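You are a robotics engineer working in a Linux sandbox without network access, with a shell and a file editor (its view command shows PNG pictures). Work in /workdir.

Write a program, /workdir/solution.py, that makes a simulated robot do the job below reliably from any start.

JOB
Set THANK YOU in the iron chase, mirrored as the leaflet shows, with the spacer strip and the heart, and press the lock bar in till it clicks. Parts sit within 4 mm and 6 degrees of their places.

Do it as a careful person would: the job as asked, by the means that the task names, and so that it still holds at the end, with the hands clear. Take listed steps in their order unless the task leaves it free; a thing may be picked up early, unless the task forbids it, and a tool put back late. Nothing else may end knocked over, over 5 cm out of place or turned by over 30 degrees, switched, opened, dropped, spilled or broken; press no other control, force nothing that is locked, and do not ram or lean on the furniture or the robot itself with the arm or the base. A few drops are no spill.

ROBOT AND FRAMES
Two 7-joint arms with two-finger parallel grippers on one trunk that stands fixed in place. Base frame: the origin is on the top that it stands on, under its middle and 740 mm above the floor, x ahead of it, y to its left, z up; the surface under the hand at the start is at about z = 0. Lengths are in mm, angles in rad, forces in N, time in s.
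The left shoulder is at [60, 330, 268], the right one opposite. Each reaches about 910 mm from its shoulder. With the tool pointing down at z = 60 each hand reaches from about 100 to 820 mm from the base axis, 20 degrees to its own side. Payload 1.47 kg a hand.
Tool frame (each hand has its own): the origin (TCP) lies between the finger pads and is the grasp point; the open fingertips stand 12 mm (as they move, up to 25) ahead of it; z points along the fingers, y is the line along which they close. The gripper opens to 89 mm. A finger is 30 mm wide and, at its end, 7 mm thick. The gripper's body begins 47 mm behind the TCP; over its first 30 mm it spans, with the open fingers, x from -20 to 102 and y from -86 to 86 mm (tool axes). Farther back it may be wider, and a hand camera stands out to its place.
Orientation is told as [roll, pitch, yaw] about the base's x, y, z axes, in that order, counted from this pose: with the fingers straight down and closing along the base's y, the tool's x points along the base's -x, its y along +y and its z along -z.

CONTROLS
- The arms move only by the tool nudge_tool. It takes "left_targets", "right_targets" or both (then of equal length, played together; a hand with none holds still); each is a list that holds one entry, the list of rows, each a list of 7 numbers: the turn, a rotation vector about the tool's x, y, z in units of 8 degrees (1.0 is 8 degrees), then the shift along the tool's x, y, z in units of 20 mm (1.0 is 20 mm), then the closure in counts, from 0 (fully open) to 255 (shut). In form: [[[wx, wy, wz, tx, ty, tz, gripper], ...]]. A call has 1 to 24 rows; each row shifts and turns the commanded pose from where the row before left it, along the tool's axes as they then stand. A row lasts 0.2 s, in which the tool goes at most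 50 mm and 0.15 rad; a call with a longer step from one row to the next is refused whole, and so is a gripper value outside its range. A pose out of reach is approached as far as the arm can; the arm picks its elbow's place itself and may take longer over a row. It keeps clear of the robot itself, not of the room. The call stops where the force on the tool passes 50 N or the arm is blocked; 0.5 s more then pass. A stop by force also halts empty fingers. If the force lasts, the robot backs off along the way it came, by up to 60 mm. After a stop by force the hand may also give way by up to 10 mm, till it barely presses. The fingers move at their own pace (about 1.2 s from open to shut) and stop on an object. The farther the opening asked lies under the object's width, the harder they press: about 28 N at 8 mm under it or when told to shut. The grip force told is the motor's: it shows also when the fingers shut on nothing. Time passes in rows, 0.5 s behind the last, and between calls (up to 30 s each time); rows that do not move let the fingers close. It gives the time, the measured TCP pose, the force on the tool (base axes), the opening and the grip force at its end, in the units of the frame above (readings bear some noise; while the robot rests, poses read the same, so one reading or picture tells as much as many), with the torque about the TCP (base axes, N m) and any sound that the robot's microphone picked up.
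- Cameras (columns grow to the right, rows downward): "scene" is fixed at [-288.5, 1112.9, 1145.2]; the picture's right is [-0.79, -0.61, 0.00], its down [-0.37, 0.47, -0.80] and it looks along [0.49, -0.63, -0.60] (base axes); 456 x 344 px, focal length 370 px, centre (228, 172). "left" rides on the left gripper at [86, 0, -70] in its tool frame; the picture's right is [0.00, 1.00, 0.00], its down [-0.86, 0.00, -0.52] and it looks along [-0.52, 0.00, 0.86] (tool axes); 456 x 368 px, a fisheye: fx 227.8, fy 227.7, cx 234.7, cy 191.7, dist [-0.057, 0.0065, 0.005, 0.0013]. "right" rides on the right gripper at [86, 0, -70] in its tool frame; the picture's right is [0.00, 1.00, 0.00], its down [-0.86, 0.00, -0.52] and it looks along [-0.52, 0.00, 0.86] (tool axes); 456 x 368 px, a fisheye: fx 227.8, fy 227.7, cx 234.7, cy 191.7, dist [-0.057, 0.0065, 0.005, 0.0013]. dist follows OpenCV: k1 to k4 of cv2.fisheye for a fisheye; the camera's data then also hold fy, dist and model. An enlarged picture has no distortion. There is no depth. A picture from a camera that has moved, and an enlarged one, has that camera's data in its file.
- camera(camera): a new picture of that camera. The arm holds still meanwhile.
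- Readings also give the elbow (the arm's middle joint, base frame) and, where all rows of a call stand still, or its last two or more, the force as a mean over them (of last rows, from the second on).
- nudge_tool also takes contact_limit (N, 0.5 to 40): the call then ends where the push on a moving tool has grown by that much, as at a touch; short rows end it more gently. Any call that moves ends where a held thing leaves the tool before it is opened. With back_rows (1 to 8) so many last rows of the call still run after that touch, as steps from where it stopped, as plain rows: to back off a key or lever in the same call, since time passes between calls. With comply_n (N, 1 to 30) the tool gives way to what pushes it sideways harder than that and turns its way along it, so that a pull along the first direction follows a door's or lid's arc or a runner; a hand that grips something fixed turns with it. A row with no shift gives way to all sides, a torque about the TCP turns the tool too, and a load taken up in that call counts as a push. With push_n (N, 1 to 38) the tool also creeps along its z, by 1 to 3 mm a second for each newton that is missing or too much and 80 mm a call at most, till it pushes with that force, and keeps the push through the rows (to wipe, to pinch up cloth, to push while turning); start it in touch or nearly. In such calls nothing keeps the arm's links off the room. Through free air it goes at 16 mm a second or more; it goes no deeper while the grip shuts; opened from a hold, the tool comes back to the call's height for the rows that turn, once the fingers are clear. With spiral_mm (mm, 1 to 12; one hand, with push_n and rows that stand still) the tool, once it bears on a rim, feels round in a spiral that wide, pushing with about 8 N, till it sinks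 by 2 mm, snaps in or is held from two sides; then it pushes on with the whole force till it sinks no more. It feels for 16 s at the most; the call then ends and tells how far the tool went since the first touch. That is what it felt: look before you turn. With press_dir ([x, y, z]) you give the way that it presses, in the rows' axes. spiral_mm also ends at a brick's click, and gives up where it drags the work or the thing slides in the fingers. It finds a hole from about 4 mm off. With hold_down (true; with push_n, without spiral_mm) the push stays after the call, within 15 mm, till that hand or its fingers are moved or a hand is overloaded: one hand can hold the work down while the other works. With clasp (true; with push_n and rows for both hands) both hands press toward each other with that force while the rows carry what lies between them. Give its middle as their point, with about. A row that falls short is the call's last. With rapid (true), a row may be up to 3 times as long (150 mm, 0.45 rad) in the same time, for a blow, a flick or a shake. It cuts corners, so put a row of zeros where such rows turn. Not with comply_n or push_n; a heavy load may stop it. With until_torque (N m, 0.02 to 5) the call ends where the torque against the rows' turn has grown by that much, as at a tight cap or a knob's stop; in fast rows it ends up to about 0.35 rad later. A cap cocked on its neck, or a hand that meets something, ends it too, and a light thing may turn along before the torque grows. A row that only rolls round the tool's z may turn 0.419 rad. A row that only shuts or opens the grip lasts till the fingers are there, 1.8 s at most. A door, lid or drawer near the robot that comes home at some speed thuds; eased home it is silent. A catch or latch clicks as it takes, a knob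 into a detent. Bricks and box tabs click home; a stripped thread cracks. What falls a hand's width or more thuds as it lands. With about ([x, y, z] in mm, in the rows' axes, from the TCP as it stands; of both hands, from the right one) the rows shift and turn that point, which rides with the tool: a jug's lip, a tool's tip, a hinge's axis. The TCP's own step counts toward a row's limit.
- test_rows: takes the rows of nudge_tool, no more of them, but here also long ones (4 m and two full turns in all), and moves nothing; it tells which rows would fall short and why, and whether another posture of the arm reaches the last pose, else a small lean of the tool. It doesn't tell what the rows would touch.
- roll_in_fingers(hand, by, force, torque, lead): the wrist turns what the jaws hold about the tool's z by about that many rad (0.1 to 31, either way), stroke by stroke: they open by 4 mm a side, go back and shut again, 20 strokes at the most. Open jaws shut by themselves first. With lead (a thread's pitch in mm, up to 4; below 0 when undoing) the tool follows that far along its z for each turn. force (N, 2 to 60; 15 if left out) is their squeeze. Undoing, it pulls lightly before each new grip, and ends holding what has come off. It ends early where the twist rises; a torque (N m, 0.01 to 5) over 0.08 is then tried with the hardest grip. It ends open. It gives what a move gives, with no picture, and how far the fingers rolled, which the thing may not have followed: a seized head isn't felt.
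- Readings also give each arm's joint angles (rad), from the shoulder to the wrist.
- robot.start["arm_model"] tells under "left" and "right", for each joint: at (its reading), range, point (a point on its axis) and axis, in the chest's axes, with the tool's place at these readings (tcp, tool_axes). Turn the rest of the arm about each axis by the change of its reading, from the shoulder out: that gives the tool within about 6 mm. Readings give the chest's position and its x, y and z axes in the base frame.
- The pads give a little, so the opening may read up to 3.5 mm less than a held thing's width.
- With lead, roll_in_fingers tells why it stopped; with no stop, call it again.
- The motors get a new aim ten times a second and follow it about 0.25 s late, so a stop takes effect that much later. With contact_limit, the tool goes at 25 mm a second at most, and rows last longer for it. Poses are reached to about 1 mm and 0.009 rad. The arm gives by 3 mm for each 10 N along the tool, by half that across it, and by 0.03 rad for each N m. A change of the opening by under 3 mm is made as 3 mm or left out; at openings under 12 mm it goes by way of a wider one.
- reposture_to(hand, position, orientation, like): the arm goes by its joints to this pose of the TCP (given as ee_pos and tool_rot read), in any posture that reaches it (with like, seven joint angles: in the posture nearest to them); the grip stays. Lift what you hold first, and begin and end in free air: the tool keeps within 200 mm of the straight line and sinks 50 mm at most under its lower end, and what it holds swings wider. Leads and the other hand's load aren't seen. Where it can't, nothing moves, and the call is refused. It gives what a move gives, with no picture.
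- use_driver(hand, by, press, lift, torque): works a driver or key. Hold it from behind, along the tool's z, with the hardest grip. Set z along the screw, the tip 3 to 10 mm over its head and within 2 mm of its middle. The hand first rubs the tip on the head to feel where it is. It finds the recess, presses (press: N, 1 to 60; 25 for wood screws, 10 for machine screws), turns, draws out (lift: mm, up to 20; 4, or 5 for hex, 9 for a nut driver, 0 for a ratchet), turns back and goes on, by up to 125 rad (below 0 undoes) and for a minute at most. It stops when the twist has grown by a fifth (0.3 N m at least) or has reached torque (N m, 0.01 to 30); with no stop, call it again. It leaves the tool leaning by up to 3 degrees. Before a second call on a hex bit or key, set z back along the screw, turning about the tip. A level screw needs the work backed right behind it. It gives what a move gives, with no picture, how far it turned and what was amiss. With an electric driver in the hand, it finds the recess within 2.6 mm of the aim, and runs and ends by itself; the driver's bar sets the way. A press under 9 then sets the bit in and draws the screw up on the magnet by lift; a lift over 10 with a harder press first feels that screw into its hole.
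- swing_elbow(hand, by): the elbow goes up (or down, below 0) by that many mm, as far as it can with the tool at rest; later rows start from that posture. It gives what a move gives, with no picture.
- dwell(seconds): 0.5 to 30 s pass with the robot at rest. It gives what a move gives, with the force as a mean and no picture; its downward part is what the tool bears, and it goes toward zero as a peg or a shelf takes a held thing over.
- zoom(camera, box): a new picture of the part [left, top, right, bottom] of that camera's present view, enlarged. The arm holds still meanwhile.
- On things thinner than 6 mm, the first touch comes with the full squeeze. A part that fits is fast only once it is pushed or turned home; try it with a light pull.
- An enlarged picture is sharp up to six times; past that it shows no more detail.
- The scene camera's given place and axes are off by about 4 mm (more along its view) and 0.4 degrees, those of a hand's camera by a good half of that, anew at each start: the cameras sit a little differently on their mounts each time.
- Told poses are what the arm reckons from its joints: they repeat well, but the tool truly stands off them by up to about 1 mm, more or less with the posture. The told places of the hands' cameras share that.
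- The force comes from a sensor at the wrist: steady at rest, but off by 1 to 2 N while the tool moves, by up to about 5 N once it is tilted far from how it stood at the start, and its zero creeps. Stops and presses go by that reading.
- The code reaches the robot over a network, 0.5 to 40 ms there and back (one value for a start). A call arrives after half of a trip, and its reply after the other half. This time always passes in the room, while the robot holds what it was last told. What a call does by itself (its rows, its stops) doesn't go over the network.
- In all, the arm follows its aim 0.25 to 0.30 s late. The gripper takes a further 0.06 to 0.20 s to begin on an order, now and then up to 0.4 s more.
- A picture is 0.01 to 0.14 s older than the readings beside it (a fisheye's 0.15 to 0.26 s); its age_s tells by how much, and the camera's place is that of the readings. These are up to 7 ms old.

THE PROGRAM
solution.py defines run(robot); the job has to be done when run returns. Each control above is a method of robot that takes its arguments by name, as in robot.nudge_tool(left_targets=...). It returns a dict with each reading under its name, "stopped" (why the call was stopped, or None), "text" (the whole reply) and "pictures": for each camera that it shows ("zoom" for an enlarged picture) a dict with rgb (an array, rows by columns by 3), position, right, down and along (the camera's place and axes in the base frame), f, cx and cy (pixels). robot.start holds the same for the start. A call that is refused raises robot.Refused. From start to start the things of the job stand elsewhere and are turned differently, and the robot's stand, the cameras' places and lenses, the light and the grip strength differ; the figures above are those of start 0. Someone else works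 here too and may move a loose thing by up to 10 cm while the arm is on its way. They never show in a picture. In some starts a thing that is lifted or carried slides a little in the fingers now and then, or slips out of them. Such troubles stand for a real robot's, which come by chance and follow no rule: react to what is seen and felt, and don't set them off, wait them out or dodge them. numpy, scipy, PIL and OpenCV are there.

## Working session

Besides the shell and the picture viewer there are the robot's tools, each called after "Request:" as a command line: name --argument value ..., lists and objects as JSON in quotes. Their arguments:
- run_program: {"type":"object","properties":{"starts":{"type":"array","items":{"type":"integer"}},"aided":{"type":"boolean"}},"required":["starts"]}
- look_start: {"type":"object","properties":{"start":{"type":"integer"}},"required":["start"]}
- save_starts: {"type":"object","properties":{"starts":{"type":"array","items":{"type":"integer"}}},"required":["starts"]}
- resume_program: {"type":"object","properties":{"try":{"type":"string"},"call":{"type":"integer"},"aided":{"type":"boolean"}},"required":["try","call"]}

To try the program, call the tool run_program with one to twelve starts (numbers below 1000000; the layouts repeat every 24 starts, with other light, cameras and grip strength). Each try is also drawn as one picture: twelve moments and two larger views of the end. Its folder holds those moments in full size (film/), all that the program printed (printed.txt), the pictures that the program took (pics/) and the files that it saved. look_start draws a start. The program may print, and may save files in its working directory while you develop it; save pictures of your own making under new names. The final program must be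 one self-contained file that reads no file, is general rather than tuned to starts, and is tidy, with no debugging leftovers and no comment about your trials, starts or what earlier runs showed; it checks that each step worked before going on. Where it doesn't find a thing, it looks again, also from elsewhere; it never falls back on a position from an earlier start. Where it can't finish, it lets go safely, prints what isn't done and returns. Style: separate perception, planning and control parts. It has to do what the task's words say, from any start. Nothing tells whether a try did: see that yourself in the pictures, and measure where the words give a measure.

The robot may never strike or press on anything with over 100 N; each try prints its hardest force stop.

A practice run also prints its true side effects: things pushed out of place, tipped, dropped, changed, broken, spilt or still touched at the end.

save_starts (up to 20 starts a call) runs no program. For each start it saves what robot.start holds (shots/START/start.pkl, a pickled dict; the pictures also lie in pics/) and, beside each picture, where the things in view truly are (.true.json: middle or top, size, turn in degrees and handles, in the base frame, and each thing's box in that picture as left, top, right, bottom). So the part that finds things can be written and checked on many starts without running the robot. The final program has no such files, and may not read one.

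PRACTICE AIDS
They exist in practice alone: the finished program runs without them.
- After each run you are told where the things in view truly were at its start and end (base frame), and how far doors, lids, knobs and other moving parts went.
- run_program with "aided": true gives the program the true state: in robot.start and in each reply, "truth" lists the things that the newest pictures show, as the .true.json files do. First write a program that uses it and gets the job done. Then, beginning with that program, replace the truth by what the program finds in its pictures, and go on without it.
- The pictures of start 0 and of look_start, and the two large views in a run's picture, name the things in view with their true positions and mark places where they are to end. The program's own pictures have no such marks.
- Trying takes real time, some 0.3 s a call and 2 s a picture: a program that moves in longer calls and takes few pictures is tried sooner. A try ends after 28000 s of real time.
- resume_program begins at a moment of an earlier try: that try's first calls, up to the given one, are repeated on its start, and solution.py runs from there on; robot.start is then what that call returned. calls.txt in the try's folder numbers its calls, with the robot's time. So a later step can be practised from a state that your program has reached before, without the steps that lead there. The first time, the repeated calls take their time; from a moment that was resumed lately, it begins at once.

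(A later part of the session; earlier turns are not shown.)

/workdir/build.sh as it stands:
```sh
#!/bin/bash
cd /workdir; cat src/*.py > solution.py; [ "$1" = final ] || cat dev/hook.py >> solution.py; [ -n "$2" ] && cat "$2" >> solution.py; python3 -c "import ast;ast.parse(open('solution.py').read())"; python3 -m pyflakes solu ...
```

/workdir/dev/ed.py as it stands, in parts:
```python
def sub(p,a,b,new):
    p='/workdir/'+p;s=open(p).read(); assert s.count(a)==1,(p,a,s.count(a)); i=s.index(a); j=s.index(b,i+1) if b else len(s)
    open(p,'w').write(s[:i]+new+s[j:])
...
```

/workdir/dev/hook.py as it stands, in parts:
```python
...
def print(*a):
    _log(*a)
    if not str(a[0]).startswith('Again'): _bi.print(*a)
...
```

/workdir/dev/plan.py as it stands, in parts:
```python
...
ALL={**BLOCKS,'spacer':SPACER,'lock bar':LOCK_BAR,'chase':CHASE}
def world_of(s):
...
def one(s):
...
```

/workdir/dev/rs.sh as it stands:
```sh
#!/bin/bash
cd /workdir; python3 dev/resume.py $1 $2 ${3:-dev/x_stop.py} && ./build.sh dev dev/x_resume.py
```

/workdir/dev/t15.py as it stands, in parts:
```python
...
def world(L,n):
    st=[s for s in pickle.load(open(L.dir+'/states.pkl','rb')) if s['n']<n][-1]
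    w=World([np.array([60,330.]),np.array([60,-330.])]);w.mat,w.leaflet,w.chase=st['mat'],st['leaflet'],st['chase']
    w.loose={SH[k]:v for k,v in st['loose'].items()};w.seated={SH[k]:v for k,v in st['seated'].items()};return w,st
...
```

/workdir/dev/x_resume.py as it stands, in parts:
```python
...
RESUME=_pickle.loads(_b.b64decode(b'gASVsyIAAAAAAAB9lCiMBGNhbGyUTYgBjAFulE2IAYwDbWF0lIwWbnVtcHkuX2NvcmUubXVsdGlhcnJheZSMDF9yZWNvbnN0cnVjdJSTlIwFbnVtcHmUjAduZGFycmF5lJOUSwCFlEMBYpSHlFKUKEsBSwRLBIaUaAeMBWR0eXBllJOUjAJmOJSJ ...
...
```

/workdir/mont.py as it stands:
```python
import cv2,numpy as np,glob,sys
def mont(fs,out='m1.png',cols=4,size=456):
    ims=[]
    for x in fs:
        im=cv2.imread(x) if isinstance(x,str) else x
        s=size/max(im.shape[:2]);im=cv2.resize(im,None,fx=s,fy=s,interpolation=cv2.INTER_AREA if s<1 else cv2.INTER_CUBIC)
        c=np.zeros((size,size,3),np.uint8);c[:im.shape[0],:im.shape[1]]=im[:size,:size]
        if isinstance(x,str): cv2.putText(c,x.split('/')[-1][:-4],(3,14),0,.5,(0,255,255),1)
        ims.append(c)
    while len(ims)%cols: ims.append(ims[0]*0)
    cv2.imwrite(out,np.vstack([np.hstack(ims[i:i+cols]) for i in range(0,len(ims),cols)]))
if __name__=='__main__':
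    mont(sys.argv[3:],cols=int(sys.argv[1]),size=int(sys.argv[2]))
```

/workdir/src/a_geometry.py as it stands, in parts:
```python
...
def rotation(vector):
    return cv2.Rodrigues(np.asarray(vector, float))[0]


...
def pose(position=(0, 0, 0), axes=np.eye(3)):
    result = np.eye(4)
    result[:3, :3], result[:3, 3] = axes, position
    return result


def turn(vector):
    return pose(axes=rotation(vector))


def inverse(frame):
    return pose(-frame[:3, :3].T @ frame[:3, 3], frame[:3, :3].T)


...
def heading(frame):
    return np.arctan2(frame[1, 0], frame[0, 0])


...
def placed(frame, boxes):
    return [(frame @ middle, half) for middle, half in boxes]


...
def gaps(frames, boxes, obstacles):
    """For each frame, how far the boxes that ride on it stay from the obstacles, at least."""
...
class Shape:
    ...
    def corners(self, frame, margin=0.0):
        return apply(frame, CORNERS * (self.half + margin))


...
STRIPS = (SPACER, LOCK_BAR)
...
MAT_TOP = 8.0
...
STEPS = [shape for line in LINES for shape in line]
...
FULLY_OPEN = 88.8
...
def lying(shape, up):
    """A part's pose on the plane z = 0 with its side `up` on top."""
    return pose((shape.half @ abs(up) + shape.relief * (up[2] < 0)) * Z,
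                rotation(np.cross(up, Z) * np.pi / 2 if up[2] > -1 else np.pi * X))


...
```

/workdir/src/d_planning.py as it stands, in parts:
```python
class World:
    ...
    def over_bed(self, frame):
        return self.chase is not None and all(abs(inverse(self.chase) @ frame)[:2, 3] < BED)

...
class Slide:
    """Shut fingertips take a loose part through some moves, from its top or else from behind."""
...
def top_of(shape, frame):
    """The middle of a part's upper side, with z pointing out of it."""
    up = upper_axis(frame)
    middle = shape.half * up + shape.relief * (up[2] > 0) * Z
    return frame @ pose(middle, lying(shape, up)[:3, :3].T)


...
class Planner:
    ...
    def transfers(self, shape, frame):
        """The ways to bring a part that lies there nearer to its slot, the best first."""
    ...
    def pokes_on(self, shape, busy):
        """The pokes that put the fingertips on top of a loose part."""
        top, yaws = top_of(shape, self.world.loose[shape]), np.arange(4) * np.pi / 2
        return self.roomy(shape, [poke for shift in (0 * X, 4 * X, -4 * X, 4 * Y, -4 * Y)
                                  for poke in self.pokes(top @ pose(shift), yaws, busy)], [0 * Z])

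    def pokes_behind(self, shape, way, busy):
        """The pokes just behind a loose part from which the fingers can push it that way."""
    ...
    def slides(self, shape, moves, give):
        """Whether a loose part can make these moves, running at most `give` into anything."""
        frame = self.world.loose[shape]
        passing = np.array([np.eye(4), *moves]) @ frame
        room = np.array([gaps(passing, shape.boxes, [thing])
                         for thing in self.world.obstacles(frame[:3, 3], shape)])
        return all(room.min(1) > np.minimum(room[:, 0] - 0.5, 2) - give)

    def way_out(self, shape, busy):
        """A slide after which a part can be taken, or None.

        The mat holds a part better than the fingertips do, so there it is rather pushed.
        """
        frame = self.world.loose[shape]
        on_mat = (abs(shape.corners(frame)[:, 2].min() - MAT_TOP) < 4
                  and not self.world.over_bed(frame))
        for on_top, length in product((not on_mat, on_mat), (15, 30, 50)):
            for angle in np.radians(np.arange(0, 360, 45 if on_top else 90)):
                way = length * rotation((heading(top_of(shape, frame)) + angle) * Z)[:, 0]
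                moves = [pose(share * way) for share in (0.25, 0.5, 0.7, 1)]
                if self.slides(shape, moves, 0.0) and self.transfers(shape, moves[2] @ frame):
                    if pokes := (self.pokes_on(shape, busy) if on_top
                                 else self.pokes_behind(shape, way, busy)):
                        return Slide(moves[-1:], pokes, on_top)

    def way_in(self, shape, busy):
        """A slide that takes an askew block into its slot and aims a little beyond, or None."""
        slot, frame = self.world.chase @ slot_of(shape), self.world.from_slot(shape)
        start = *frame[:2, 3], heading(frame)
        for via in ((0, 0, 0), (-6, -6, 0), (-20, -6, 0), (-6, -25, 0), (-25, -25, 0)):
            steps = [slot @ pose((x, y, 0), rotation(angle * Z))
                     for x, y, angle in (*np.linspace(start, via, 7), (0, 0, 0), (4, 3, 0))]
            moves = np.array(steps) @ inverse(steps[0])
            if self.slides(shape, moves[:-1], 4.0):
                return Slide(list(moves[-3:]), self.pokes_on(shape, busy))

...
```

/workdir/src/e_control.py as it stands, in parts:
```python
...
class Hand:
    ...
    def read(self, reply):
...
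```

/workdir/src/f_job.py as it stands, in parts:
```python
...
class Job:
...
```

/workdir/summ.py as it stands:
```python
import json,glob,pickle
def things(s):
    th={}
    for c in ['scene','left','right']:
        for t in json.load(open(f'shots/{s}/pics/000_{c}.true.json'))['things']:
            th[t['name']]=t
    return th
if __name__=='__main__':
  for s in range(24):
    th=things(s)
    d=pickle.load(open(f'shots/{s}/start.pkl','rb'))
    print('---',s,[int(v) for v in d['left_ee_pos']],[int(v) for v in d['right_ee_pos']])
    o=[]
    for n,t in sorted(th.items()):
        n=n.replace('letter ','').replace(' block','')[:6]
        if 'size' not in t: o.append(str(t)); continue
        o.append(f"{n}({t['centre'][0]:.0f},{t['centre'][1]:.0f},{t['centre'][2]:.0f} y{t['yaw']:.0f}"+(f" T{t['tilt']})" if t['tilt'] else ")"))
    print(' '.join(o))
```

View /workdir/m1.png

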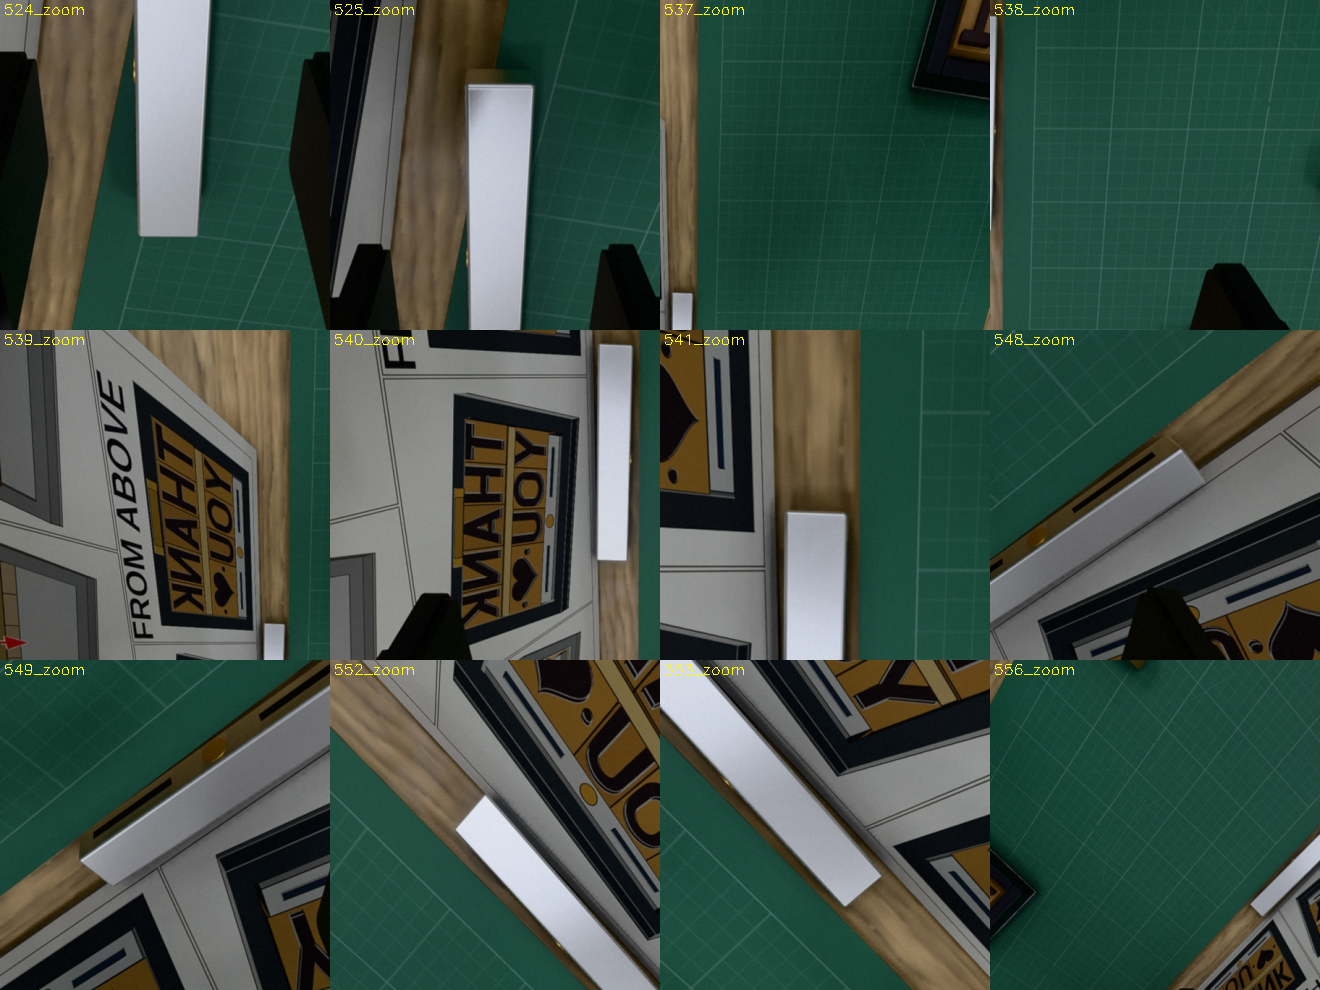

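```bash
cd /workdir && cp -r src dev/src_bak_053 && ./build.sh dev && cat dev/resume.py dev/x_stop.py dev/plan.py dev/ed.py && sed -n 1,152p src/e_control.py
```

```text
2783 solution.py
import sys,glob,pickle,base64
d=glob.glob(f'/workdir/runs/{sys.argv[1]}*')[0]
st=[s for s in pickle.load(open(d+'/states.pkl','rb')) if s['n']==int(sys.argv[2])][0]
open('/workdir/dev/x_resume.py','w').write(f"\nimport base64 as _b\nRESUME=_pickle.loads(_b.b64decode({base64.b64encode(pickle.dumps(st))!r}))\n"+(open(sys.argv[3]).read() if len(sys.argv)>3 else ''))
print(d,'call',st['call'])

_adv=Job.advance
def _a(job,shape):
    first=_S.setdefault('first',shape)
    if STEPS.index(shape)>STEPS.index(first): raise DeadEnd('dev stop')
    _adv(job,shape)
Job.advance=_a
MOST_TRIES=14
import os;os.environ['OMP_NUM_THREADS']='1';os.environ['OPENBLAS_NUM_THREADS']='1'
exec(open('dev/lib.py').read())
from summ import things
ALL={**BLOCKS,'spacer':SPACER,'lock bar':LOCK_BAR,'chase':CHASE}
def world_of(s):
    d=pickle.load(open(f'shots/{s}/start.pkl','rb'));T={short(k):v for k,v in things(s).items()}
    M=[Arm(d,k,t) for k in('left','right') for t in(0,1,-1)]
    w=World([m.base for m in M[::3]]);m=T.get('green work mat',dict(centre=[310,{11:100,13:-200,19:150,21:200}.get(s,0),4]))
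    w.mat=(pose(m['centre']),np.array([150,460,4.]));l=T.get('wood type leaflet',dict(centre=np.add(m['centre'],[274,190,0])))['centre'];w.leaflet=(l[0]-97,l[1]-210,l[1]+210)
    for n,sh in ALL.items():
        if n not in T: continue
        F=truepose(T[n],sh);t=np.radians(T[n]['tilt'])
        if t>1.2: F=F@turn(np.pi/2*X)
        elif t:
            d=F[:2,3]-m['centre'][:2];o=X*np.sign(d[0]) if 150-abs(d[0])<460-abs(d[1]) else Y*np.sign(d[1])
            F[:3,:3]=rotation(np.cross(Z,o)*t)@F[:3,:3]
        if sh is CHASE: w.chase=F
        else: w.loose[sh]=F
    return w,Planner(w,M)
def one(s):
    w,P=world_of(s);o=[];t0=time.time()
    for sh in STEPS:
        if sh not in w.loose: o.append(sh.name[:2]+':?');w.seated[sh]=np.array([-.7,-.7]);continue
        txt=sh.name[:2]+':'
        for k in range(4):
            tr=P.transfers(sh,w.loose[sh])
            if not tr: txt+='NONE';break
            t=tr[0];txt+=f"{t.arm.side[0]}{t.cost:.0f}"+'t'*abs(t.arm.tuck)+('~' if abs(t.grasp[2,0])>.1 else '')
            if t.goal is not None: w.loose[sh]=t.goal;txt+='>'
            elif sh in STRIPS and upper_axis(t.frame)[2]<1:
                off,g=P.meeting(sh,t.arm.side,t.grasp);ot=P.arms[0 if t.arm.side=='right' else 3]
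                c=t.arm.costs([off])[0]+ot.costs([off@inverse(t.grasp)@g@pose(-150*Z)],[off@inverse(t.grasp)@g])[0]
                del w.loose[sh];goal=P.resting_place(ot,sh,g);txt+=f'H{c:.0f}'
                if goal is None: txt+='NOPLACE';break
                w.loose[sh]=goal
            else: break
        w.loose.pop(sh,None);w.seated[sh]=np.array([-.7,-.7]);o.append(txt)
    return f"{s} {time.time()-t0:.0f}s "+' '.join(o)
if __name__=='__main__':
  from multiprocessing import Pool
  for o in Pool(2).imap(one,[int(a) for a in sys.argv[1:]] or range(24)): print(o)
def sub(p,a,b,new):
    p='/workdir/'+p;s=open(p).read(); assert s.count(a)==1,(p,a,s.count(a)); i=s.index(a); j=s.index(b,i+1) if b else len(s)
    open(p,'w').write(s[:i]+new+s[j:])
def rep(p,a,b):
    p='/workdir/'+p;s=open(p).read(); assert s.count(a)==1,(p,a,s.count(a)); open(p,'w').write(s.replace(a,b))
A,B1,B2,C,D,E,F=['src/'+n+'.py' for n in('a_geometry','b1_fitting','b2_search','c_kinematics','d_planning','e_control','f_job')];H='dev/hook.py'


# =============================================================================
# Control
# =============================================================================

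ELBOW_SWING = 250.0


class Trouble(Exception):
    """A step did not work out; the caller may look again and repeat it."""


class DeadEnd(Exception):
    """The job cannot be finished."""


class Hand:
    """One arm with its gripper."""

    def __init__(self, robot, side):
        self.robot, self.side = robot, side
        self.arms = {tuck: Arm(robot.start, side, tuck) for tuck in (0, 1, -1)}
        self.clicks = 0
        self.read(robot.start)
        self.aim = self.pose.copy()     # the commanded pose, from which rows count
        self.closure = 0.0
        self.part = self.grasp = None   # what it holds, and the tool's pose in that part's frame

    def read(self, reply):
        side = self.side
        self.reply = reply
        self.pose = pose(reply[side + "_ee_pos"],
                         Rotation.from_euler("xyz", reply[side + "_tool_rot"]).as_matrix()
                         @ TOOL_DOWN)
        self.joints = np.array(reply[side + "_joint angles"])
        self.force = np.array(reply[side + "_wrist_force"])
        self.opening = reply[side + "_width"]
        sounds = reply["text"].partition("heard:")[2]
        self.clicks += "snap" in sounds or "click" in sounds

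    @property
    def arm(self):
        return self.arms[tuck_of(self.joints)]

    @property
    def wound(self):
        """Near its column an arm may twist its shoulder joints against each other, and stay so."""
        return not self.arm.tuck and (abs(self.joints[2]) > 2.0 or abs(self.joints[0]) > 2.9)

    def load_boxes(self):
        return placed(inverse(self.grasp), self.part.boxes) if self.part else []

    def boxes(self):
        return hand_boxes(min(self.opening, FULLY_OPEN)) + self.load_boxes()

    def part_pose(self):
        return self.pose @ inverse(self.grasp)

    def holds(self):
        return self.part is not None and -5 < self.opening - grip_width(self.part, self.grasp) < 2

    def rows(self, waypoints, step, swivel=0.14):
        rows, last = [], self.aim
        for waypoint in waypoints:
            shift = waypoint[:3, 3] - last[:3, 3]
            spin = rotation_vector(last[:3, :3].T @ waypoint[:3, :3])
            count = int(max(np.linalg.norm(shift) / step, np.linalg.norm(spin) / swivel)) + 1
            for k in range(count):
                axes = last[:3, :3] @ rotation(spin * k / count)
                row = [*spin / count / np.radians(8), *axes.T @ shift / count / 20, self.closure]
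                rows.append([float(value) for value in row])
            last = waypoint
        return rows

    def nudge(self, rows, **options):
        self.read(self.robot.nudge_tool(**{self.side + "_targets": [rows]}, **options))
        return not self.reply["stopped"] and "out of reach" not in self.reply["text"]

    def can_follow(self, before, route, after):
        """Asks the robot, without moving, whether the arm gets through all these waypoints."""
        chosen = np.unique(np.linspace(0, len(route) - 2, 17).round().astype(int))
        rows = self.rows([*before, *(route[k] for k in chosen), route[-1], *after], 1000.0, 4.0)
        return "fall short" not in self.robot.test_rows(**{self.side + "_targets": [rows]})["text"]

    def follow(self, waypoints, step=45.0, **options):
        """Moves through the waypoints in straight lines; tells whether it got to the last.

        A quick move ends with a short rest, since the arm lags and pictures are a little old.
        """
        rows = self.rows([*waypoints, *waypoints[-1:] * 2 * (step > 10)], step)
        done = all(self.nudge(rows[i:i + 24], **options) for i in range(0, len(rows), 24))
        shift, angle = distance(self.pose, waypoints[-1])
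        self.aim = (waypoints[-1] if done and shift < 1.2 and angle < 0.01 else self.pose).copy()
        return done and shift < 8 and angle < 0.06

    def feel(self, waypoints, limit=4.0, step=3.0):
        """Like follow, but slowly and only as far as nothing is in the way."""
        return self.follow(waypoints, step, contact_limit=limit)

    def shift(self, vector, step=20.0):
        return self.follow([pose(vector) @ self.aim], step)

    def press(self, direction, limit):
        """Presses harder and harder, up to the limit; tells whether something clicked."""
        clicks, zero = self.clicks, self.force
        for _ in range(24):
            self.shift(1.5 * direction)
            push = (zero - self.force) @ direction
            if self.clicks > clicks or self.reply["stopped"] or push > limit:
                break
        return self.clicks > clicks

    def reposture(self, joints):
        """Goes by the joints; tells whether the arm has come to about that posture."""
        target, = self.arm.tools(joints[None])
        orientation = Rotation.from_matrix(target[:3, :3] @ TOOL_DOWN).as_euler("xyz")
        try:
            self.read(self.robot.reposture_to(hand=self.side, position=target[:3, 3].tolist(),
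                                              orientation=orientation.tolist(),
                                              like=joints.tolist()))
        except self.robot.Refused:
            return False
        self.aim = (target if distance(self.pose, target)[0] < 4 else self.pose).copy()
        return not self.reply["stopped"] and abs(self.joints - joints).max() < 0.6

    def raise_elbow(self):
        """Long swings leave the elbow out to one side; plans count on its being on top."""
        far_out = self.arm.polar(self.pose[:3, 3])[0] > 400
        if far_out and not self.arm.tuck and self.joints[1] > 0.4 and 0.6 < abs(self.joints[2]) < 2:
            with suppress(self.robot.Refused):
                self.read(self.robot.swing_elbow(hand=self.side, by=ELBOW_SWING))
            if distance(self.pose, self.aim)[0] > 1.2:
                self.aim = self.pose.copy()

    def set_opening(self, opening):
        closure = float(np.clip((FULLY_OPEN - opening) / 0.35, 0, 255))
        if closure != self.closure:
            self.closure = closure
            self.nudge([[0, 0, 0, 0, 0, 0, closure]])

    def grip(self, part, grasp):
        self.part, self.grasp = part, grasp
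        self.set_opening(0)
        return self.holds()

    def release(self, spare):
        """Opens the fingers by `spare` beyond the part's width; gives the part's pose."""
        frame = self.part_pose()
        self.set_opening(grip_width(self.part, self.grasp) + spare)
        self.part = self.grasp = None
        return frame
```

Request:
run_program --starts '[217]' --aided false

```text
start 217: the program ran to its end; ended at 830 s after 572 calls; force stops 0; side effects: none; picture: runs/054_start217/film.png
truly, at the start (base frame, mm): iron chase middle [190.0, 101.0, 18.0], turned -7.0 degrees; letter t block middle [152.0, 613.0, 18.0], turned -155.0 degrees; letter h block middle [375.0, 117.0, 20.0], turned 157.0 degrees; letter a block middle [447.0, 300.0, 20.0], turned -145.0 degrees; letter n block middle [89.0, 226.0, 12.0], turned -163.0 degrees; letter k block middle [314.0, 624.0, 20.0], turned -139.0 degrees; letter y block middle [226.0, 585.0, 20.0], turned 157.0 degrees; letter o block middle [447.0, 566.0, 20.0], turned -71.0 degrees; letter u block middle [147.0, -174.0, 17.0], turned 138.0 degrees; heart block middle [312.0, -87.0, 20.0], turned -62.0 degrees; spacer strip middle [381.0, 225.0, 17.0], turned 104.0 degrees; lock bar middle [447.0, 456.0, 16.0], turned 100.0 degrees; receipt printer plug middle [770.0, 30.0, 186.0], turned 90.0 degrees; outlet box middle [770.0, 30.0, 172.0], turned 90.0 degrees; letter l block middle [310.0, 560.0, 20.0], turned -100.0 degrees; green work mat middle [310.0, 200.0, 4.0], turned -90.0 degrees
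truly, at the end (base frame, mm): iron chase middle [190.0, 101.0, 18.0], turned -7.0 degrees; letter t block middle [252.0, 128.0, 24.0], turned -7.0 degrees; letter h block middle [224.0, 131.0, 24.0], turned -7.0 degrees; letter a block middle [195.0, 135.0, 24.0], turned -7.0 degrees; letter n block middle [166.0, 138.0, 24.0], turned 173.0 degrees; letter k block middle [139.0, 142.0, 24.0], turned -7.0 degrees; letter y block middle [244.0, 77.0, 24.0], turned -7.0 degrees; letter o block middle [215.0, 81.0, 24.0], turned 173.0 degrees; letter u block middle [186.0, 85.0, 24.0], turned -7.0 degrees; heart block middle [145.0, 89.0, 24.0], turned -7.0 degrees; spacer strip middle [192.0, 109.0, 21.0], turned -7.0 degrees; lock bar middle [185.0, 54.0, 23.0], turned -7.0 degrees; letter l block middle [310.0, 560.0, 20.0], turned -100.0 degrees
THANK YOU is set and locked.
```

```bash
cd /workdir && grep -nE 'world|Again' runs/054_start217/log.txt | cut -c1-200; awk '/STATE lock bar/{f=1} f' runs/054_start217/log.txt | cut -c1-190 | head -24; sed -n '484,505p' runs/053_start217/calls.txt | tr '\n' ';'; grep -n "LEAFLET_WIDTH\|^LOCK_BAR\|^SPACER\|^FINGER\|^MAT_TOP" src/a_geometry.py; sed -n '/^def fingertip/,/^def tool_pose/p' src/a_geometry.py | head -70
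```

```text
5:#33 55s world [487. 180. 603.] chase (188.0,101.0,17.2 y-6.8 T0.6) missing [] off []
47:#136 216s Again: the A does not lie right in its slot.
76:#214 346s Again: the fingers missed the K.
78:#225 354s world [487. 180. 603.] chase (189.1,101.4,17.0 y-7.0 T0.5) missing [] off []
#442 658s STATE lock bar right [ 0.4 -0.1  0.6  2.4  0.4  0.7 -1.6]
#450 675s measure lock bar True 0.95 (447.1,456.8,15.9 y100.2 T89.9)  vs guess [1.35 -0.10 2.88 r[-0.1  0.4  0.1]]
#450 675s  plan lock bar left 0 2.0 False
#456 685s measure lock bar True 0.86 (445.6,456.6,16.0 y100.2 T90.0)  vs guess [0.05 0.10 -1.48 r[ 0.1 -0.1  0.3]]
#457 685s PICK lock bar left open 35.0 tuck 0 grasp [-32.   20.6   0. ] [-1.  0.  0.] goal False
#466 700s held lock bar 0.58 [-1.37 0.99 -0.69 r[-0.  -0.1 -1. ]] w20.7
#473 710s offered lock bar 0.81 [0.70 -0.77 1.08 r[0.2 0.4 0.3]]
#485 731s held lock bar 0.94 [-2.57 -0.05 0.01 r[ 0.   0.5 -0.1]] w15.6
#487 735s release lock bar [198.68 -31.55 -4.71 r[0.2 0.7 6.8]] F [-0.3 -0.2  2.7]
#489 738s STATE lock bar right [ 0.6  0.2  0.2  2.2 -0.1  0.7  0.8]
#489 738s  plan lock bar left 0 0.6 False
#498 755s measure lock bar True 0.81 (378.2,3.0,18.4 y-0.2 T0.1)  vs guess [1.05 2.05 0.00 r[-0.2 -0.4  0. ]]
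#499 755s PICK lock bar left open 30.0 tuck 0 grasp [ 0.   0.  28.1] [-1.  0.  0.] goal False
#508 766s held lock bar 0.81 [0.68 2.37 -1.90 r[-0.1 -1.6 -0.1]] w15.9
#510 766s chase hover 0.65 (191.1,102.8,17.0 y-7.0 T0.4)  [1.69 1.04 0.26 r[ 0.  0. -0.]]
#512 770s  sink True to 17.0 False (array([ 0.2, -4.7, 17.4]), array([-0.,  0., -1.]))
#513 773s  slide touch False (array([ 0.9,  4.4, 18.3]), array([-0., -2.,  0.]))
#515 776s  sink False to 9.3 True (array([ 0.8,  2.6, 16.5]), array([ 0., -4., -1.]))
#519 778s held lock bar 0.86 [-0.79 -0.64 1.98 r[-0.   0.4 -0. ]] w15.9
#521 778s chase hover 0.70 (190.4,102.8,17.3 y-7.1 T0.4)  [-0.66 -0.03 0.22 r[ 0.   0.  -0.1]]
#523 781s  sink True to 17.0 False (array([-0.1, -3.8, 16.7]), array([-0., -0., -1.]))
#524 784s  slide touch False (array([ 0.8,  2.6, 18.3]), array([-0., -3.,  1.]))
#526 787s  sink True to 11.3 False (array([ 1.3,  1.1, 12. ]), array([-1., -5.,  2.]))
#526 787s release lock bar [1.30 1.08 12.01 r[-0.5 -0.3  0.1]] F [-0.9 -5.3  1.5]
484 730.4 s nudge_tool;485 731.8 s nudge_tool;486 733.5 s nudge_tool;487 733.7 s test_rows;488 735.3 s nudge_tool;489 737.4 s nudge_tool;490 737.4 s test_rows;491 739.9 s nudge_tool;492 740.0 s zoom;493 740.0 s zoom;494 740.1 s zoom;495 740.1 s zoom;496 741.8 s zoom;497 743.5 s nudge_tool;498 746.8 s reposture_to;499 746.9 s test_rows;500 752.2 s nudge_tool;501 755.4 s nudge_tool;502 755.4 s zoom;503 755.5 s zoom;504 756.9 s test_rows;505 761.0 s nudge_tool;193:SPACER = Shape("spacer", (140.0, 9.0, 18.0), reversible=True)
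194:LOCK_BAR = Shape("lock bar", (138.0, 16.0, 21.0),
203:MAT_TOP = 8.0
204:LEAFLET_WIDTH = 420.0
213:FINGER_HALF_WIDTH = 15.0
214:FINGER_THICKNESS = 7.0
def fingertip(opening):
    """How far the fingertips stand ahead of the TCP; their links swing on an arc."""
    return np.sqrt(55.0 ** 2 - (opening / 2 - 8.5) ** 2) - 30.4


def finger_boxes(opening):
    inner, tip, x = opening / 2, fingertip(opening), FINGER_HALF_WIDTH
    boxes = []
    for sign in (1, -1):
        boxes += [box((-x, sign * inner, tip - 17), (x, sign * (inner + FINGER_THICKNESS), tip)),
                  box((-x, sign * inner, tip - 42), (x, sign * (inner + 14), tip - 17)),
                  box((-19, sign * inner, -47), (19, sign * (inner + 36), tip - 38))]
    return boxes


def hand_boxes(opening):
    """The fingers, and with a little to spare the gripper's body, the camera and the wrist."""
    width = max(opening / 2 + 44, 58)
    return finger_boxes(opening) + [box((-23, -width, -80), (23, width, -44)),
                                    box((0, -45, -110), (105, 45, -44)),
                                    box((-50, -58, -260), (50, 58, -77))]


def lying(shape, up):
    """A part's pose on the plane z = 0 with its side `up` on top."""
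    return pose((shape.half @ abs(up) + shape.relief * (up[2] < 0)) * Z,
                rotation(np.cross(up, Z) * np.pi / 2 if up[2] > -1 else np.pi * X))


def neighbours(shape):
    """The parts to the right of a part in its line, and the lines above it."""
    k = [shape in line for line in LINES].index(True)
    return LINES[k][:LINES[k].index(shape)], LINES[:k]


def slot_of(shape):
    """A part's place in the chase, with all parts pushed to the head and to the right."""
    before, above = neighbours(shape)
    x = BED[0] - sum(other.size[0] for other in before) - shape.half[0] if shape.relief else 0.0
    y = BED[1] - sum(line[0].size[1] for line in above) - shape.half[1]
    return pose((x, y, BED_Z + shape.half[2]))


def chase_boxes():
    x, y, z = CHASE.half
    return [box((-x, -y, -z), (x, y, BED_Z))] + [
        wall for sign in (1, -1) for wall in (box((sign * BED[0], -y, -z), (sign * x, y, z)),
                                              box((-x, sign * BED[1], -z), (x, sign * y, z)))]


def nearest_twin(shape, frame, reference):
    """Of the poses in which a part looks the same, the one nearest the reference."""
    axes = np.eye(3) if not shape.face else [Z] if shape.reversible else []
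    return min([frame] + [frame @ turn(np.pi * axis) for axis in axes],
               key=lambda twin: distance(twin, reference)[1])
```

```bash
cd /workdir && python3 - <<'EOF'
exec(open('dev/ed.py').read())
sub(D,"    def way_out(self, shape, busy):","    def way_in(self",'''    def way_out(self, shape, busy):
        """A slide after which a part can be taken, or None.

        The mat holds a part better than the fingertips do, so there it is rather pushed.  Where no
        short slide helps, as at the leaflet's foot, it goes a long way beside the mat's edge.
        """
        frame, (mat, half) = self.world.loose[shape], self.world.mat
        on_mat = (abs(shape.corners(frame)[:, 2].min() - MAT_TOP) < 4
                  and not self.world.over_bed(frame))
        for on_top, length, axes in (
                *product((not on_mat, on_mat), (15, 30, 50), [top_of(shape, frame)]),
                *product((False, True), range(90, 411, 40), [mat])):
            for angle in np.radians(np.arange(0, 360, 45 if on_top else 90)):
                way = length * rotation((heading(axes) + angle) * Z)[:, 0]
                moves = [pose(share * way) for share in np.linspace(0, 1, 5 + length // 20)[1:]]
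                strays = any(abs(inverse(mat) @ moves[-1] @ frame)[:2, 3] > half[:2] + 45)
                if (axes is mat and strays) or not self.slides(shape, moves, 0.0):
                    continue
                if self.transfers(shape, pose(max(0.7, 1 - 30 / length) * way) @ frame):
                    if pokes := (self.pokes_on(shape, busy) if on_top
                                 else self.pokes_behind(shape, way, busy)):
                        return Slide(moves[-1:], pokes, on_top)

''')
EOF
cat dev/lib.py | head -20
cat > dev/p5.py <<'EOF'
exec(open('dev/plan.py').read().split("def one(s)")[0])
def case(a):
    s,name,seed=a
    rng=np.random.default_rng(seed); w,P=world_of(s); sh=ALL[name]
    for o in STEPS[:STEPS.index(sh)]: w.loose.pop(o,None); w.seated[o]=np.array([-.7,-.7])
    mat,half=w.mat; edge=mat[0,3]+150; x0,lo,hi=w.leaflet
    up=[Z,Y,-Y][rng.integers(3)] if sh in STRIPS else Z
    y=rng.uniform(lo+30,hi-30)
    if sh in STRIPS:
        wd=sh.size@abs(np.cross(up,X)); room=x0-edge-wd
        if room<1: return None
        yaw=rng.uniform(-1,1)*room/140*0.8; rest=room-abs(yaw)*140
        F=pose((edge+wd/2+abs(yaw)*70+rng.uniform(0,rest),y,0),rotation((np.pi/2+yaw)*Z))@lying(sh,up)
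    else:
        F=pose((edge+8,y,0))@pose((0,0,5.5),rotation(0.3*Y))@turn(rng.uniform(0,6.28)*Z)@lying(sh,Z)
    for o in list(w.loose):
        if o is not sh and gaps([F],sh.boxes,placed(w.loose[o],o.boxes))[0]<3: del w.loose[o]
    w.loose[sh]=F; t0=time.time()
    if P.transfers(sh,F): return f'{s} {name} direct'
    r=P.way_out(sh,P.arms[0])
    return f'{s} {name} gap {x0-edge:.0f} up {up} x{F[0,3]-edge:.0f} y{y-lo:.0f} '+('NONE' if r is None else f'{r.moves[0][:2,3].round()} top={r.on_top} n={len(r.pokes)}')+f' {time.time()-t0:.0f}s'
from multiprocessing import Pool
cases=[(s,n,s*7+k) for s in range(0,24,2) for k,n in enumerate(('lock bar','spacer','K'))]
for o in Pool(2).imap(case,cases): o and print(o)
EOF
./build.sh final; timeout 560 python3 dev/p5.py
```

```text
import glob,pickle,sys,time,os,json
sys.path.insert(0,'/workdir')
from mont import mont
for f in sorted(glob.glob('/workdir/src/*.py')): exec(compile(open(f).read(),f,'exec'))
np.set_printoptions(precision=2,suppress=True,linewidth=170)
def short(n):
    n=n.replace('letter ','').replace(' block','').replace('iron ','').replace(' strip','')
    return n.upper() if len(n)==1 else n
def draw(view,edges,frame,k=2,im=None,col=None):
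    if im is None: im=cv2.resize(view.rgb.astype(np.uint8)[...,::-1].copy(),None,fx=k,fy=k,interpolation=cv2.INTER_CUBIC)
    if len(edges.points):
      for u,p in zip(view.project(apply(frame,edges.points)),edges.changes.any(1)): cv2.circle(im,tuple(np.round((u+.5)*k-.5).astype(int).tolist()),max(1,k//2),col or((0,255,255) if p else (255,0,255)),-1)
    return im
def drawfit(view,shape,frame,k=2,im=None,boxes=(),col=None):
    e=visible_edges(shape,apply(inverse(frame),view.eye));e=e[~hidden(apply(frame,e.points),view.eye,boxes)]
    return draw(view,e,frame,k,im,col)
def truepose(t,shape):
    c=np.array(t['centre'])-[0,0,shape.relief/2]
    return pose(c,rotation(np.radians(t['yaw'])*Z))
def show(F):
2655 solution.py
0 lock bar gap 27 up [-0. -1. -0.] x13 y127 [  -0. -170.] top=True n=30 11s
0 spacer gap 27 up [0. 1. 0.] x15 y372 [ 0. 90.] top=True n=1 6s
0 K direct
2 lock bar gap 27 up [0. 0. 1.] x16 y160 [  -0. -170.] top=True n=14 31s
2 spacer gap 27 up [-0. -1. -0.] x10 y324 NONE 5s
2 K direct
4 lock bar gap 23 up [0. 1. 0.] x11 y349 [ 0. 90.] top=True n=7 8s
4 spacer gap 23 up [-0. -1. -0.] x10 y212 [  0. 290.] top=True n=1 8s
4 K direct
6 lock bar direct
6 spacer gap 38 up [0. 1. 0.] x21 y46 [  -0. -170.] top=False n=5 4s
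6 K direct
8 lock bar gap 31 up [0. 1. 0.] x16 y36 [  3. -50.] top=True n=57 1s
8 spacer direct
8 K direct
10 lock bar gap 31 up [0. 1. 0.] x19 y291 [  -0. -330.] top=True n=8 10s
10 spacer gap 31 up [-0. -1. -0.] x17 y220 NONE 11s
10 K direct
12 lock bar gap 33 up [0. 1. 0.] x19 y354 [ 0. 90.] top=True n=20 6s
12 spacer gap 33 up [-0. -1. -0.] x16 y200 [  0. 290.] top=True n=8 10s
12 K direct
14 lock bar gap 27 up [0. 1. 0.] x13 y336 [  0. 130.] top=True n=35 7s
14 spacer gap 27 up [-0. -1. -0.] x18 y233 NONE 12s
14 K direct
16 lock bar direct
16 spacer gap 27 up [0. 0. 1.] x14 y84 [ -2. -30.] top=True n=40 4s
16 K direct
18 lock bar gap 24 up [0. 0. 1.] x13 y369 [ 2. 50.] top=True n=22 4s
18 spacer gap 24 up [0. 1. 0.] x14 y105 NONE 13s
18 K direct
20 lock bar gap 27 up [0. 1. 0.] x12 y254 [  0. 210.] top=True n=24 10s
20 spacer gap 27 up [0. 1. 0.] x13 y389 [ 0. 90.] top=True n=1 3s
20 K direct
22 lock bar direct
22 spacer gap 33 up [0. 0. 1.] x19 y329 [ -2. -50.] top=True n=30 6s
22 K direct
```

```bash
cd /workdir && cat > dev/x_gutter.py <<'EOF'

RESUME['lost']={'lock bar':RESUME['loose'].pop('lock bar')[:3,3]}
_jr=Job.run
def _jr2(s):
    for h in s.hands.values():
        h.aim=h.pose.copy(); h.closure=float(np.clip((FULLY_OPEN-h.opening)/0.35,0,255))
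    s.active=s.hands['left']
    _jr(s)
Job.run=_jr2
MOST_TRIES=14
EOF
dev/rs.sh 054 442 dev/x_gutter.py
```

```text
/workdir/runs/054_start217 call 442
2802 solution.py
```

Request:
resume_program --try "053_start217" --call 491 --aided true

```text
start 217: the program ran to its end; ended at 1015 s after 183 calls; force stops 0; side effects: none; picture: runs/055_start217/film.png
truly, at the start (base frame, mm): iron chase middle [190.0, 101.0, 18.0], turned -7.0 degrees; letter t block middle [152.0, 613.0, 18.0], turned -155.0 degrees; letter h block middle [375.0, 117.0, 20.0], turned 157.0 degrees; letter a block middle [447.0, 300.0, 20.0], turned -145.0 degrees; letter n block middle [89.0, 226.0, 12.0], turned -163.0 degrees; letter k block middle [314.0, 624.0, 20.0], turned -139.0 degrees; letter y block middle [226.0, 585.0, 20.0], turned 157.0 degrees; letter o block middle [447.0, 566.0, 20.0], turned -71.0 degrees; letter u block middle [147.0, -174.0, 17.0], turned 138.0 degrees; heart block middle [312.0, -87.0, 20.0], turned -62.0 degrees; spacer strip middle [381.0, 225.0, 17.0], turned 104.0 degrees; lock bar middle [447.0, 456.0, 16.0], turned 100.0 degrees; receipt printer plug middle [770.0, 30.0, 186.0], turned 90.0 degrees; outlet box middle [770.0, 30.0, 172.0], turned 90.0 degrees; letter l block middle [310.0, 560.0, 20.0], turned -100.0 degrees; green work mat middle [310.0, 200.0, 4.0], turned -90.0 degrees
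truly, at the end (base frame, mm): iron chase middle [191.0, 101.0, 18.0], turned -7.0 degrees; letter t block middle [252.0, 128.0, 24.0], turned -7.0 degrees; letter h block middle [224.0, 131.0, 24.0], turned -7.0 degrees; letter a block middle [195.0, 135.0, 24.0], turned -7.0 degrees; letter n block middle [166.0, 138.0, 24.0], turned 173.0 degrees; letter k block middle [139.0, 142.0, 24.0], turned -7.0 degrees; letter y block middle [245.0, 77.0, 24.0], turned -7.0 degrees; letter o block middle [215.0, 81.0, 24.0], turned 173.0 degrees; letter u block middle [187.0, 84.0, 24.0], turned -7.0 degrees; heart block middle [146.0, 89.0, 24.0], turned -7.0 degrees; spacer strip middle [192.0, 109.0, 21.0], turned -7.0 degrees; lock bar middle [185.0, 54.0, 23.0], turned 173.0 degrees; letter l block middle [310.0, 560.0, 20.0], turned -100.0 degrees
THANK YOU is set and locked.
```

```bash
cd /workdir && ./build.sh final && grep -vE 'SEATED|STATE|chase |mount' runs/055_start217/log.txt | cut -c1-200 | head -50
```

```text
2655 solution.py
#444 745s reposture left True 0 [443. 401. 349.] [-0.2 -0.3  0.   2.   0.   1.4 -1.7] [-0.2 -0.3 -0.   2.   0.   1.4 -1.7] d0.01 [260.]
#455 756s measure lock bar True 0.94 (476.5,391.2,8.1 y88.3 T90.1) true(476,390,8.0 y88 T90) vs guess [0.83 0.16 2.37 r[179.9  -0.6   0.2]]
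#459 760s measure lock bar True 0.82 (477.4,389.7,8.0 y88.4 T90.0) true(476,390,8.0 y88 T90) vs guess [-1.48 0.09 -1.03 r[ 0.1 -0.  -0. ]]
#459 760s  plan lock bar left 0 9.3 (375.0,0.0,16.0 y0.0 T90.0)
#459 760s  plan lock bar left 0 8.8 (375.0,0.0,16.0 y0.0 T90.0)
#459 760s  plan lock bar left 0 2.0 False
#459 760s  plan lock bar left 0 6.6 (375.0,0.0,16.0 y0.0 T90.0)
#459 760s  plan lock bar left 0 6.6 (375.0,0.0,16.0 y0.0 T90.0)
#459 760s  plan lock bar left 0 6.6 (375.0,0.0,16.0 y0.0 T90.0)
#459 760s  plan lock bar left 0 6.6 (375.0,0.0,16.0 y0.0 T90.0)
#459 760s  plan lock bar left 0 9.3 (375.0,0.0,16.0 y0.0 T90.0)
#459 760s DRAG lock bar (array([ -0.11, 250.  ,   0.  ]), True, 15)
#487 828s measure lock bar True 0.93 (477.6,630.7,7.9 y90.8 T90.1) true(478,629,8.0 y91 T90) vs guess [1.63 0.03 1.91 r[179.9  -0.4   0.7]]
#487 828s  plan lock bar left 0 8.6 (375.0,0.0,16.0 y0.0 T90.0)
#493 840s measure lock bar True 0.80 (476.5,630.9,7.9 y-88.9 T90.0) true(478,629,8.0 y91 T90) vs guess [-0.17 0.05 1.19 r[-0.1  0.3  0.1]]
#493 840s  plan lock bar left 0 7.8 (350.0,200.0,16.0 y0.0 T90.0)
#497 842s measure lock bar True 0.74 (476.6,630.7,7.9 y-89.0 T90.0) true(478,629,8.0 y91 T90) vs guess [0.22 -0.04 -0.16 r[-0.  -0.   0.1]]
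#498 842s PICK lock bar left open 35.0 tuck 0 grasp [-20.   28.1   0. ] [1. 0. 0.] goal (350.0,200.0,16.0 y0.0 T90.0)
#507 856s held lock bar 0.90 [0.68 -3.83 -0.11 r[-0.   0.3 -4.4]] w20.7
#509 861s release lock bar [147.70 163.42 -7.80 r[89.9  6.2  5. ]] F [-0.2  0.  -0.3]
#511 863s  plan lock bar left 0 2.0 False
#516 866s measure lock bar True 0.83 (349.9,200.5,15.9 y0.4 T90.0) true(351,201,16.0 y-179 T90) vs guess [-0.32 0.89 0.15 r[-0.1  0.3  0.2]]
#517 866s PICK lock bar left open 35.0 tuck 0 grasp [32.  20.6  0. ] [1. 0. 0.] goal False
#526 879s held lock bar 0.63 [1.27 -2.25 1.23 r[ 0.  -0.1  3.6]] w20.7
#532 888s offered lock bar 0.90 [-0.89 -0.61 -2.35 r[ 0.5 -1.2 -0.2]]
#541 906s   ! swing_ left hand out of reach, approached as far as the arm can: row 1 [-0.2, 0.9, 0.7]
#541 906s elbow left [-2.7  0.4  1.7  1.7 -0.4  1.5  1.4] [-2.8  0.2  1.6  1.7 -0.2  1.4  1.3] [0.22 0.  ] None
#542 906s   TEST right hand would fall short: row 7 (row 7: the arm would meet the robot's body; short by 11.0 mm and 0.052 rad; another posture of the arm reaches the last pose)
#548 920s held lock bar 0.95 [-0.05 0.37 1.32 r[-0.1  0.  -0. ]] w15.6
#550 925s release lock bar [197.05 -32.37 -4.92 r[ 0.1 -0.2  6.9]] F [-0.8  0.7  2.7]
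#552 928s  plan lock bar left 0 0.6 False
#561 950s   ! swing_ left hand out of reach, approached as far as the arm can: row 1 [-0.7, 0.8, 0.4]
#561 950s elbow left [-0.5  0.7  1.4  2.2 -0.8  1.  -1.7] [-0.1  0.2  0.9  2.3 -0.3  0.8 -2.1] [0.37 0.  ] None
#563 950s measure lock bar True 0.81 (375.4,1.4,18.4 y-0.2 T0.2) true(376,0,19.0 y-180 T0) vs guess [-0.03 1.08 0.20 r[-0.1  0.4 -0.1]]
#564 950s PICK lock bar left open 30.0 tuck 0 grasp [ 0.   0.  28.1] [-1.  0.  0.] goal False
#573 962s held lock bar 0.83 [0.11 2.07 -0.08 r[-0.1 -0.2 -0. ]] w15.6
#577 965s  sink True to 17.0 False (array([-0.3, -5.1, 17.4]), array([-0., -0., -1.]))
#578 968s  slide touch True (array([ 0.2,  0.2, 17.5]), array([-0., -1., -1.]))
#580 971s  sink True to 10.8 False (array([ 0.1, -0. , 11.1]), array([-2., -4.,  1.]))
#580 971s release lock bar [0.14 -0.02 11.11 r[ 0.5 -0.1  0. ]] F [-1.5 -3.8  0.6]
#589 977s measure lock bar True 0.87 (183.7,56.1,22.1 y-7.0 T0.6) true(184,54,24.0 y173 T0) vs guess [-0.76 0.14 -0.05 r[0.  0.  0.1]]
#603 996s   ! nudge_ heard: snap [-5.4, 10.8, 29.2]
#603 996s press True [-5.4 10.8 29.2]
#604 998s   short left [8.12 0.01] [184.  55. 103.] [ 0.4 -0.5  0.9  2.8  0.5  0.8 -2.5] [-0.2  0.  -0.1]
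#610 1003s measure T True 0.95 (250.9,129.9,21.2 y-7.0 T0.7) true(252,128,22.4 y-7 T0) vs guess [1.60 1.62 -0.81 r[ 0.1 -0.1  0.1]]
#611 1003s measure H True 0.95 (223.5,133.3,21.0 y-6.9 T0.6) true(224,131,22.4 y-7 T0) vs guess [1.49 1.62 -0.82 r[0.1 0.2 0.1]]
#612 1003s measure A True 0.86 (195.2,139.6,17.7 y-7.2 T11.0) true(195,135,22.4 y-7 T0) vs guess [1.66 4.40 -3.91 r[10.6 -0.8 -0.1]]
#613 1003s measure N True 0.82 (165.1,140.6,20.5 y172.9 T0.6) true(166,138,22.4 y173 T0) vs guess [1.18 1.72 -0.87 r[ -0.1   0.1 179.9]]
#614 1003s measure K True 0.95 (137.6,143.8,21.2 y-7.0 T0.5) true(139,142,22.4 y-7 T0) vs guess [1.15 1.54 0.09 r[0.1 0.5 0.1]]
#616 1003s measure spacer True 0.85 (190.9,111.6,20.4 y-7.0 T0.6) true(192,109,21.0 y-7 T0) vs guess [1.75 7.23 -0.00 r[-0. -0.  0.]]
```

```bash
cd /workdir && sed -n '/    def ranked/,/^    def routes/p' src/d_planning.py | head -40; cat > dev/p6.py <<'EOF'
src=open('dev/p5.py').read().split("from multiprocessing")[0].replace("    r=P.way_out(sh,P.arms[0])","""    print('pokes',len(P.pokes_on(sh,P.arms[0])),[(L,int(P.slides(sh,[pose(k*L*Y) for k in np.linspace(0,1,15)],0.0)),len(P.transfers(sh,pose((L-30*np.sign(L))*Y)@F))) for L in (-410,-330,-250,-170,130,210,290,370)])
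    r=P.way_out(sh,P.arms[0])""")
exec(src)
for s in (2,10,14,18): print(case((s,'spacer',s*7+1)))
EOF
timeout 500 python3 dev/p6.py
```

```text
    def ranked(self, busy, costs, tools, *stages):
        """The tool poses as (arm, pose), the cheapest first; the `busy` arm is preferred."""
        found = [(cost + 0.6 * (arm is not busy), arm, tool) for arm in self.arms
                 for cost, tool in zip(costs + self.reach_costs(arm, *stages), tools)]
        return [(arm, tool) for cost, arm, tool in sorted(found, key=lambda one: one[0])
                if cost < np.inf]

    def viewpoints(self, target, eyes, busy):
        """Tool poses that put a camera at one of the eyes with the target in plain sight:
        a list of (arm, pose), the best first."""
        tools = [pose(eye, tool[:3, :3]) @ pose(-CAMERA_IN_TOOL[:3, 3]) for eye in eyes
                 for tool in (tool_pose((0, 0, 0), yaw, pitch) for pitch in (0, 0.25)
                              for yaw in np.arange(8) * np.pi / 4)]
        sight = unit(np.array([apply(inverse(tool), target) for tool in tools])
                     - CAMERA_IN_TOOL[:3, 3])
        costs = 4 * np.linalg.norm(sight - (-0.3, 0, 0.95), axis=1)
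        costs[(costs > 2.4) | (gaps(tools, hand_boxes(FULLY_OPEN),
                                    self.world.obstacles(target)) < 15)] = np.inf
        return self.ranked(busy, costs, tools, tools)

    def routes(self, arm, start, roll, end, boxes, carried):
pokes 6 [(-410, 0, 0), (-330, 1, 0), (-250, 1, 0), (-170, 1, 0), (130, 0, 0), (210, 0, 1), (290, 0, 2), (370, 0, 2)]
2 spacer gap 27 up [-0. -1. -0.] x10 y324 NONE 7s
pokes 2 [(-410, 1, 0), (-330, 1, 0), (-250, 1, 0), (-170, 1, 0), (130, 1, 0), (210, 1, 0), (290, 1, 1), (370, 1, 2)]
10 spacer gap 31 up [-0. -1. -0.] x17 y220 NONE 13s
pokes 0 [(-410, 0, 0), (-330, 0, 0), (-250, 1, 0), (-170, 1, 0), (130, 1, 0), (210, 1, 0), (290, 1, 1), (370, 1, 2)]
14 spacer gap 27 up [-0. -1. -0.] x18 y233 NONE 15s
pokes 0 [(-410, 1, 0), (-330, 1, 0), (-250, 1, 0), (-170, 1, 0), (130, 1, 0), (210, 1, 0), (290, 1, 0), (370, 1, 37)]
18 spacer gap 24 up [0. 1. 0.] x14 y105 NONE 16s
```

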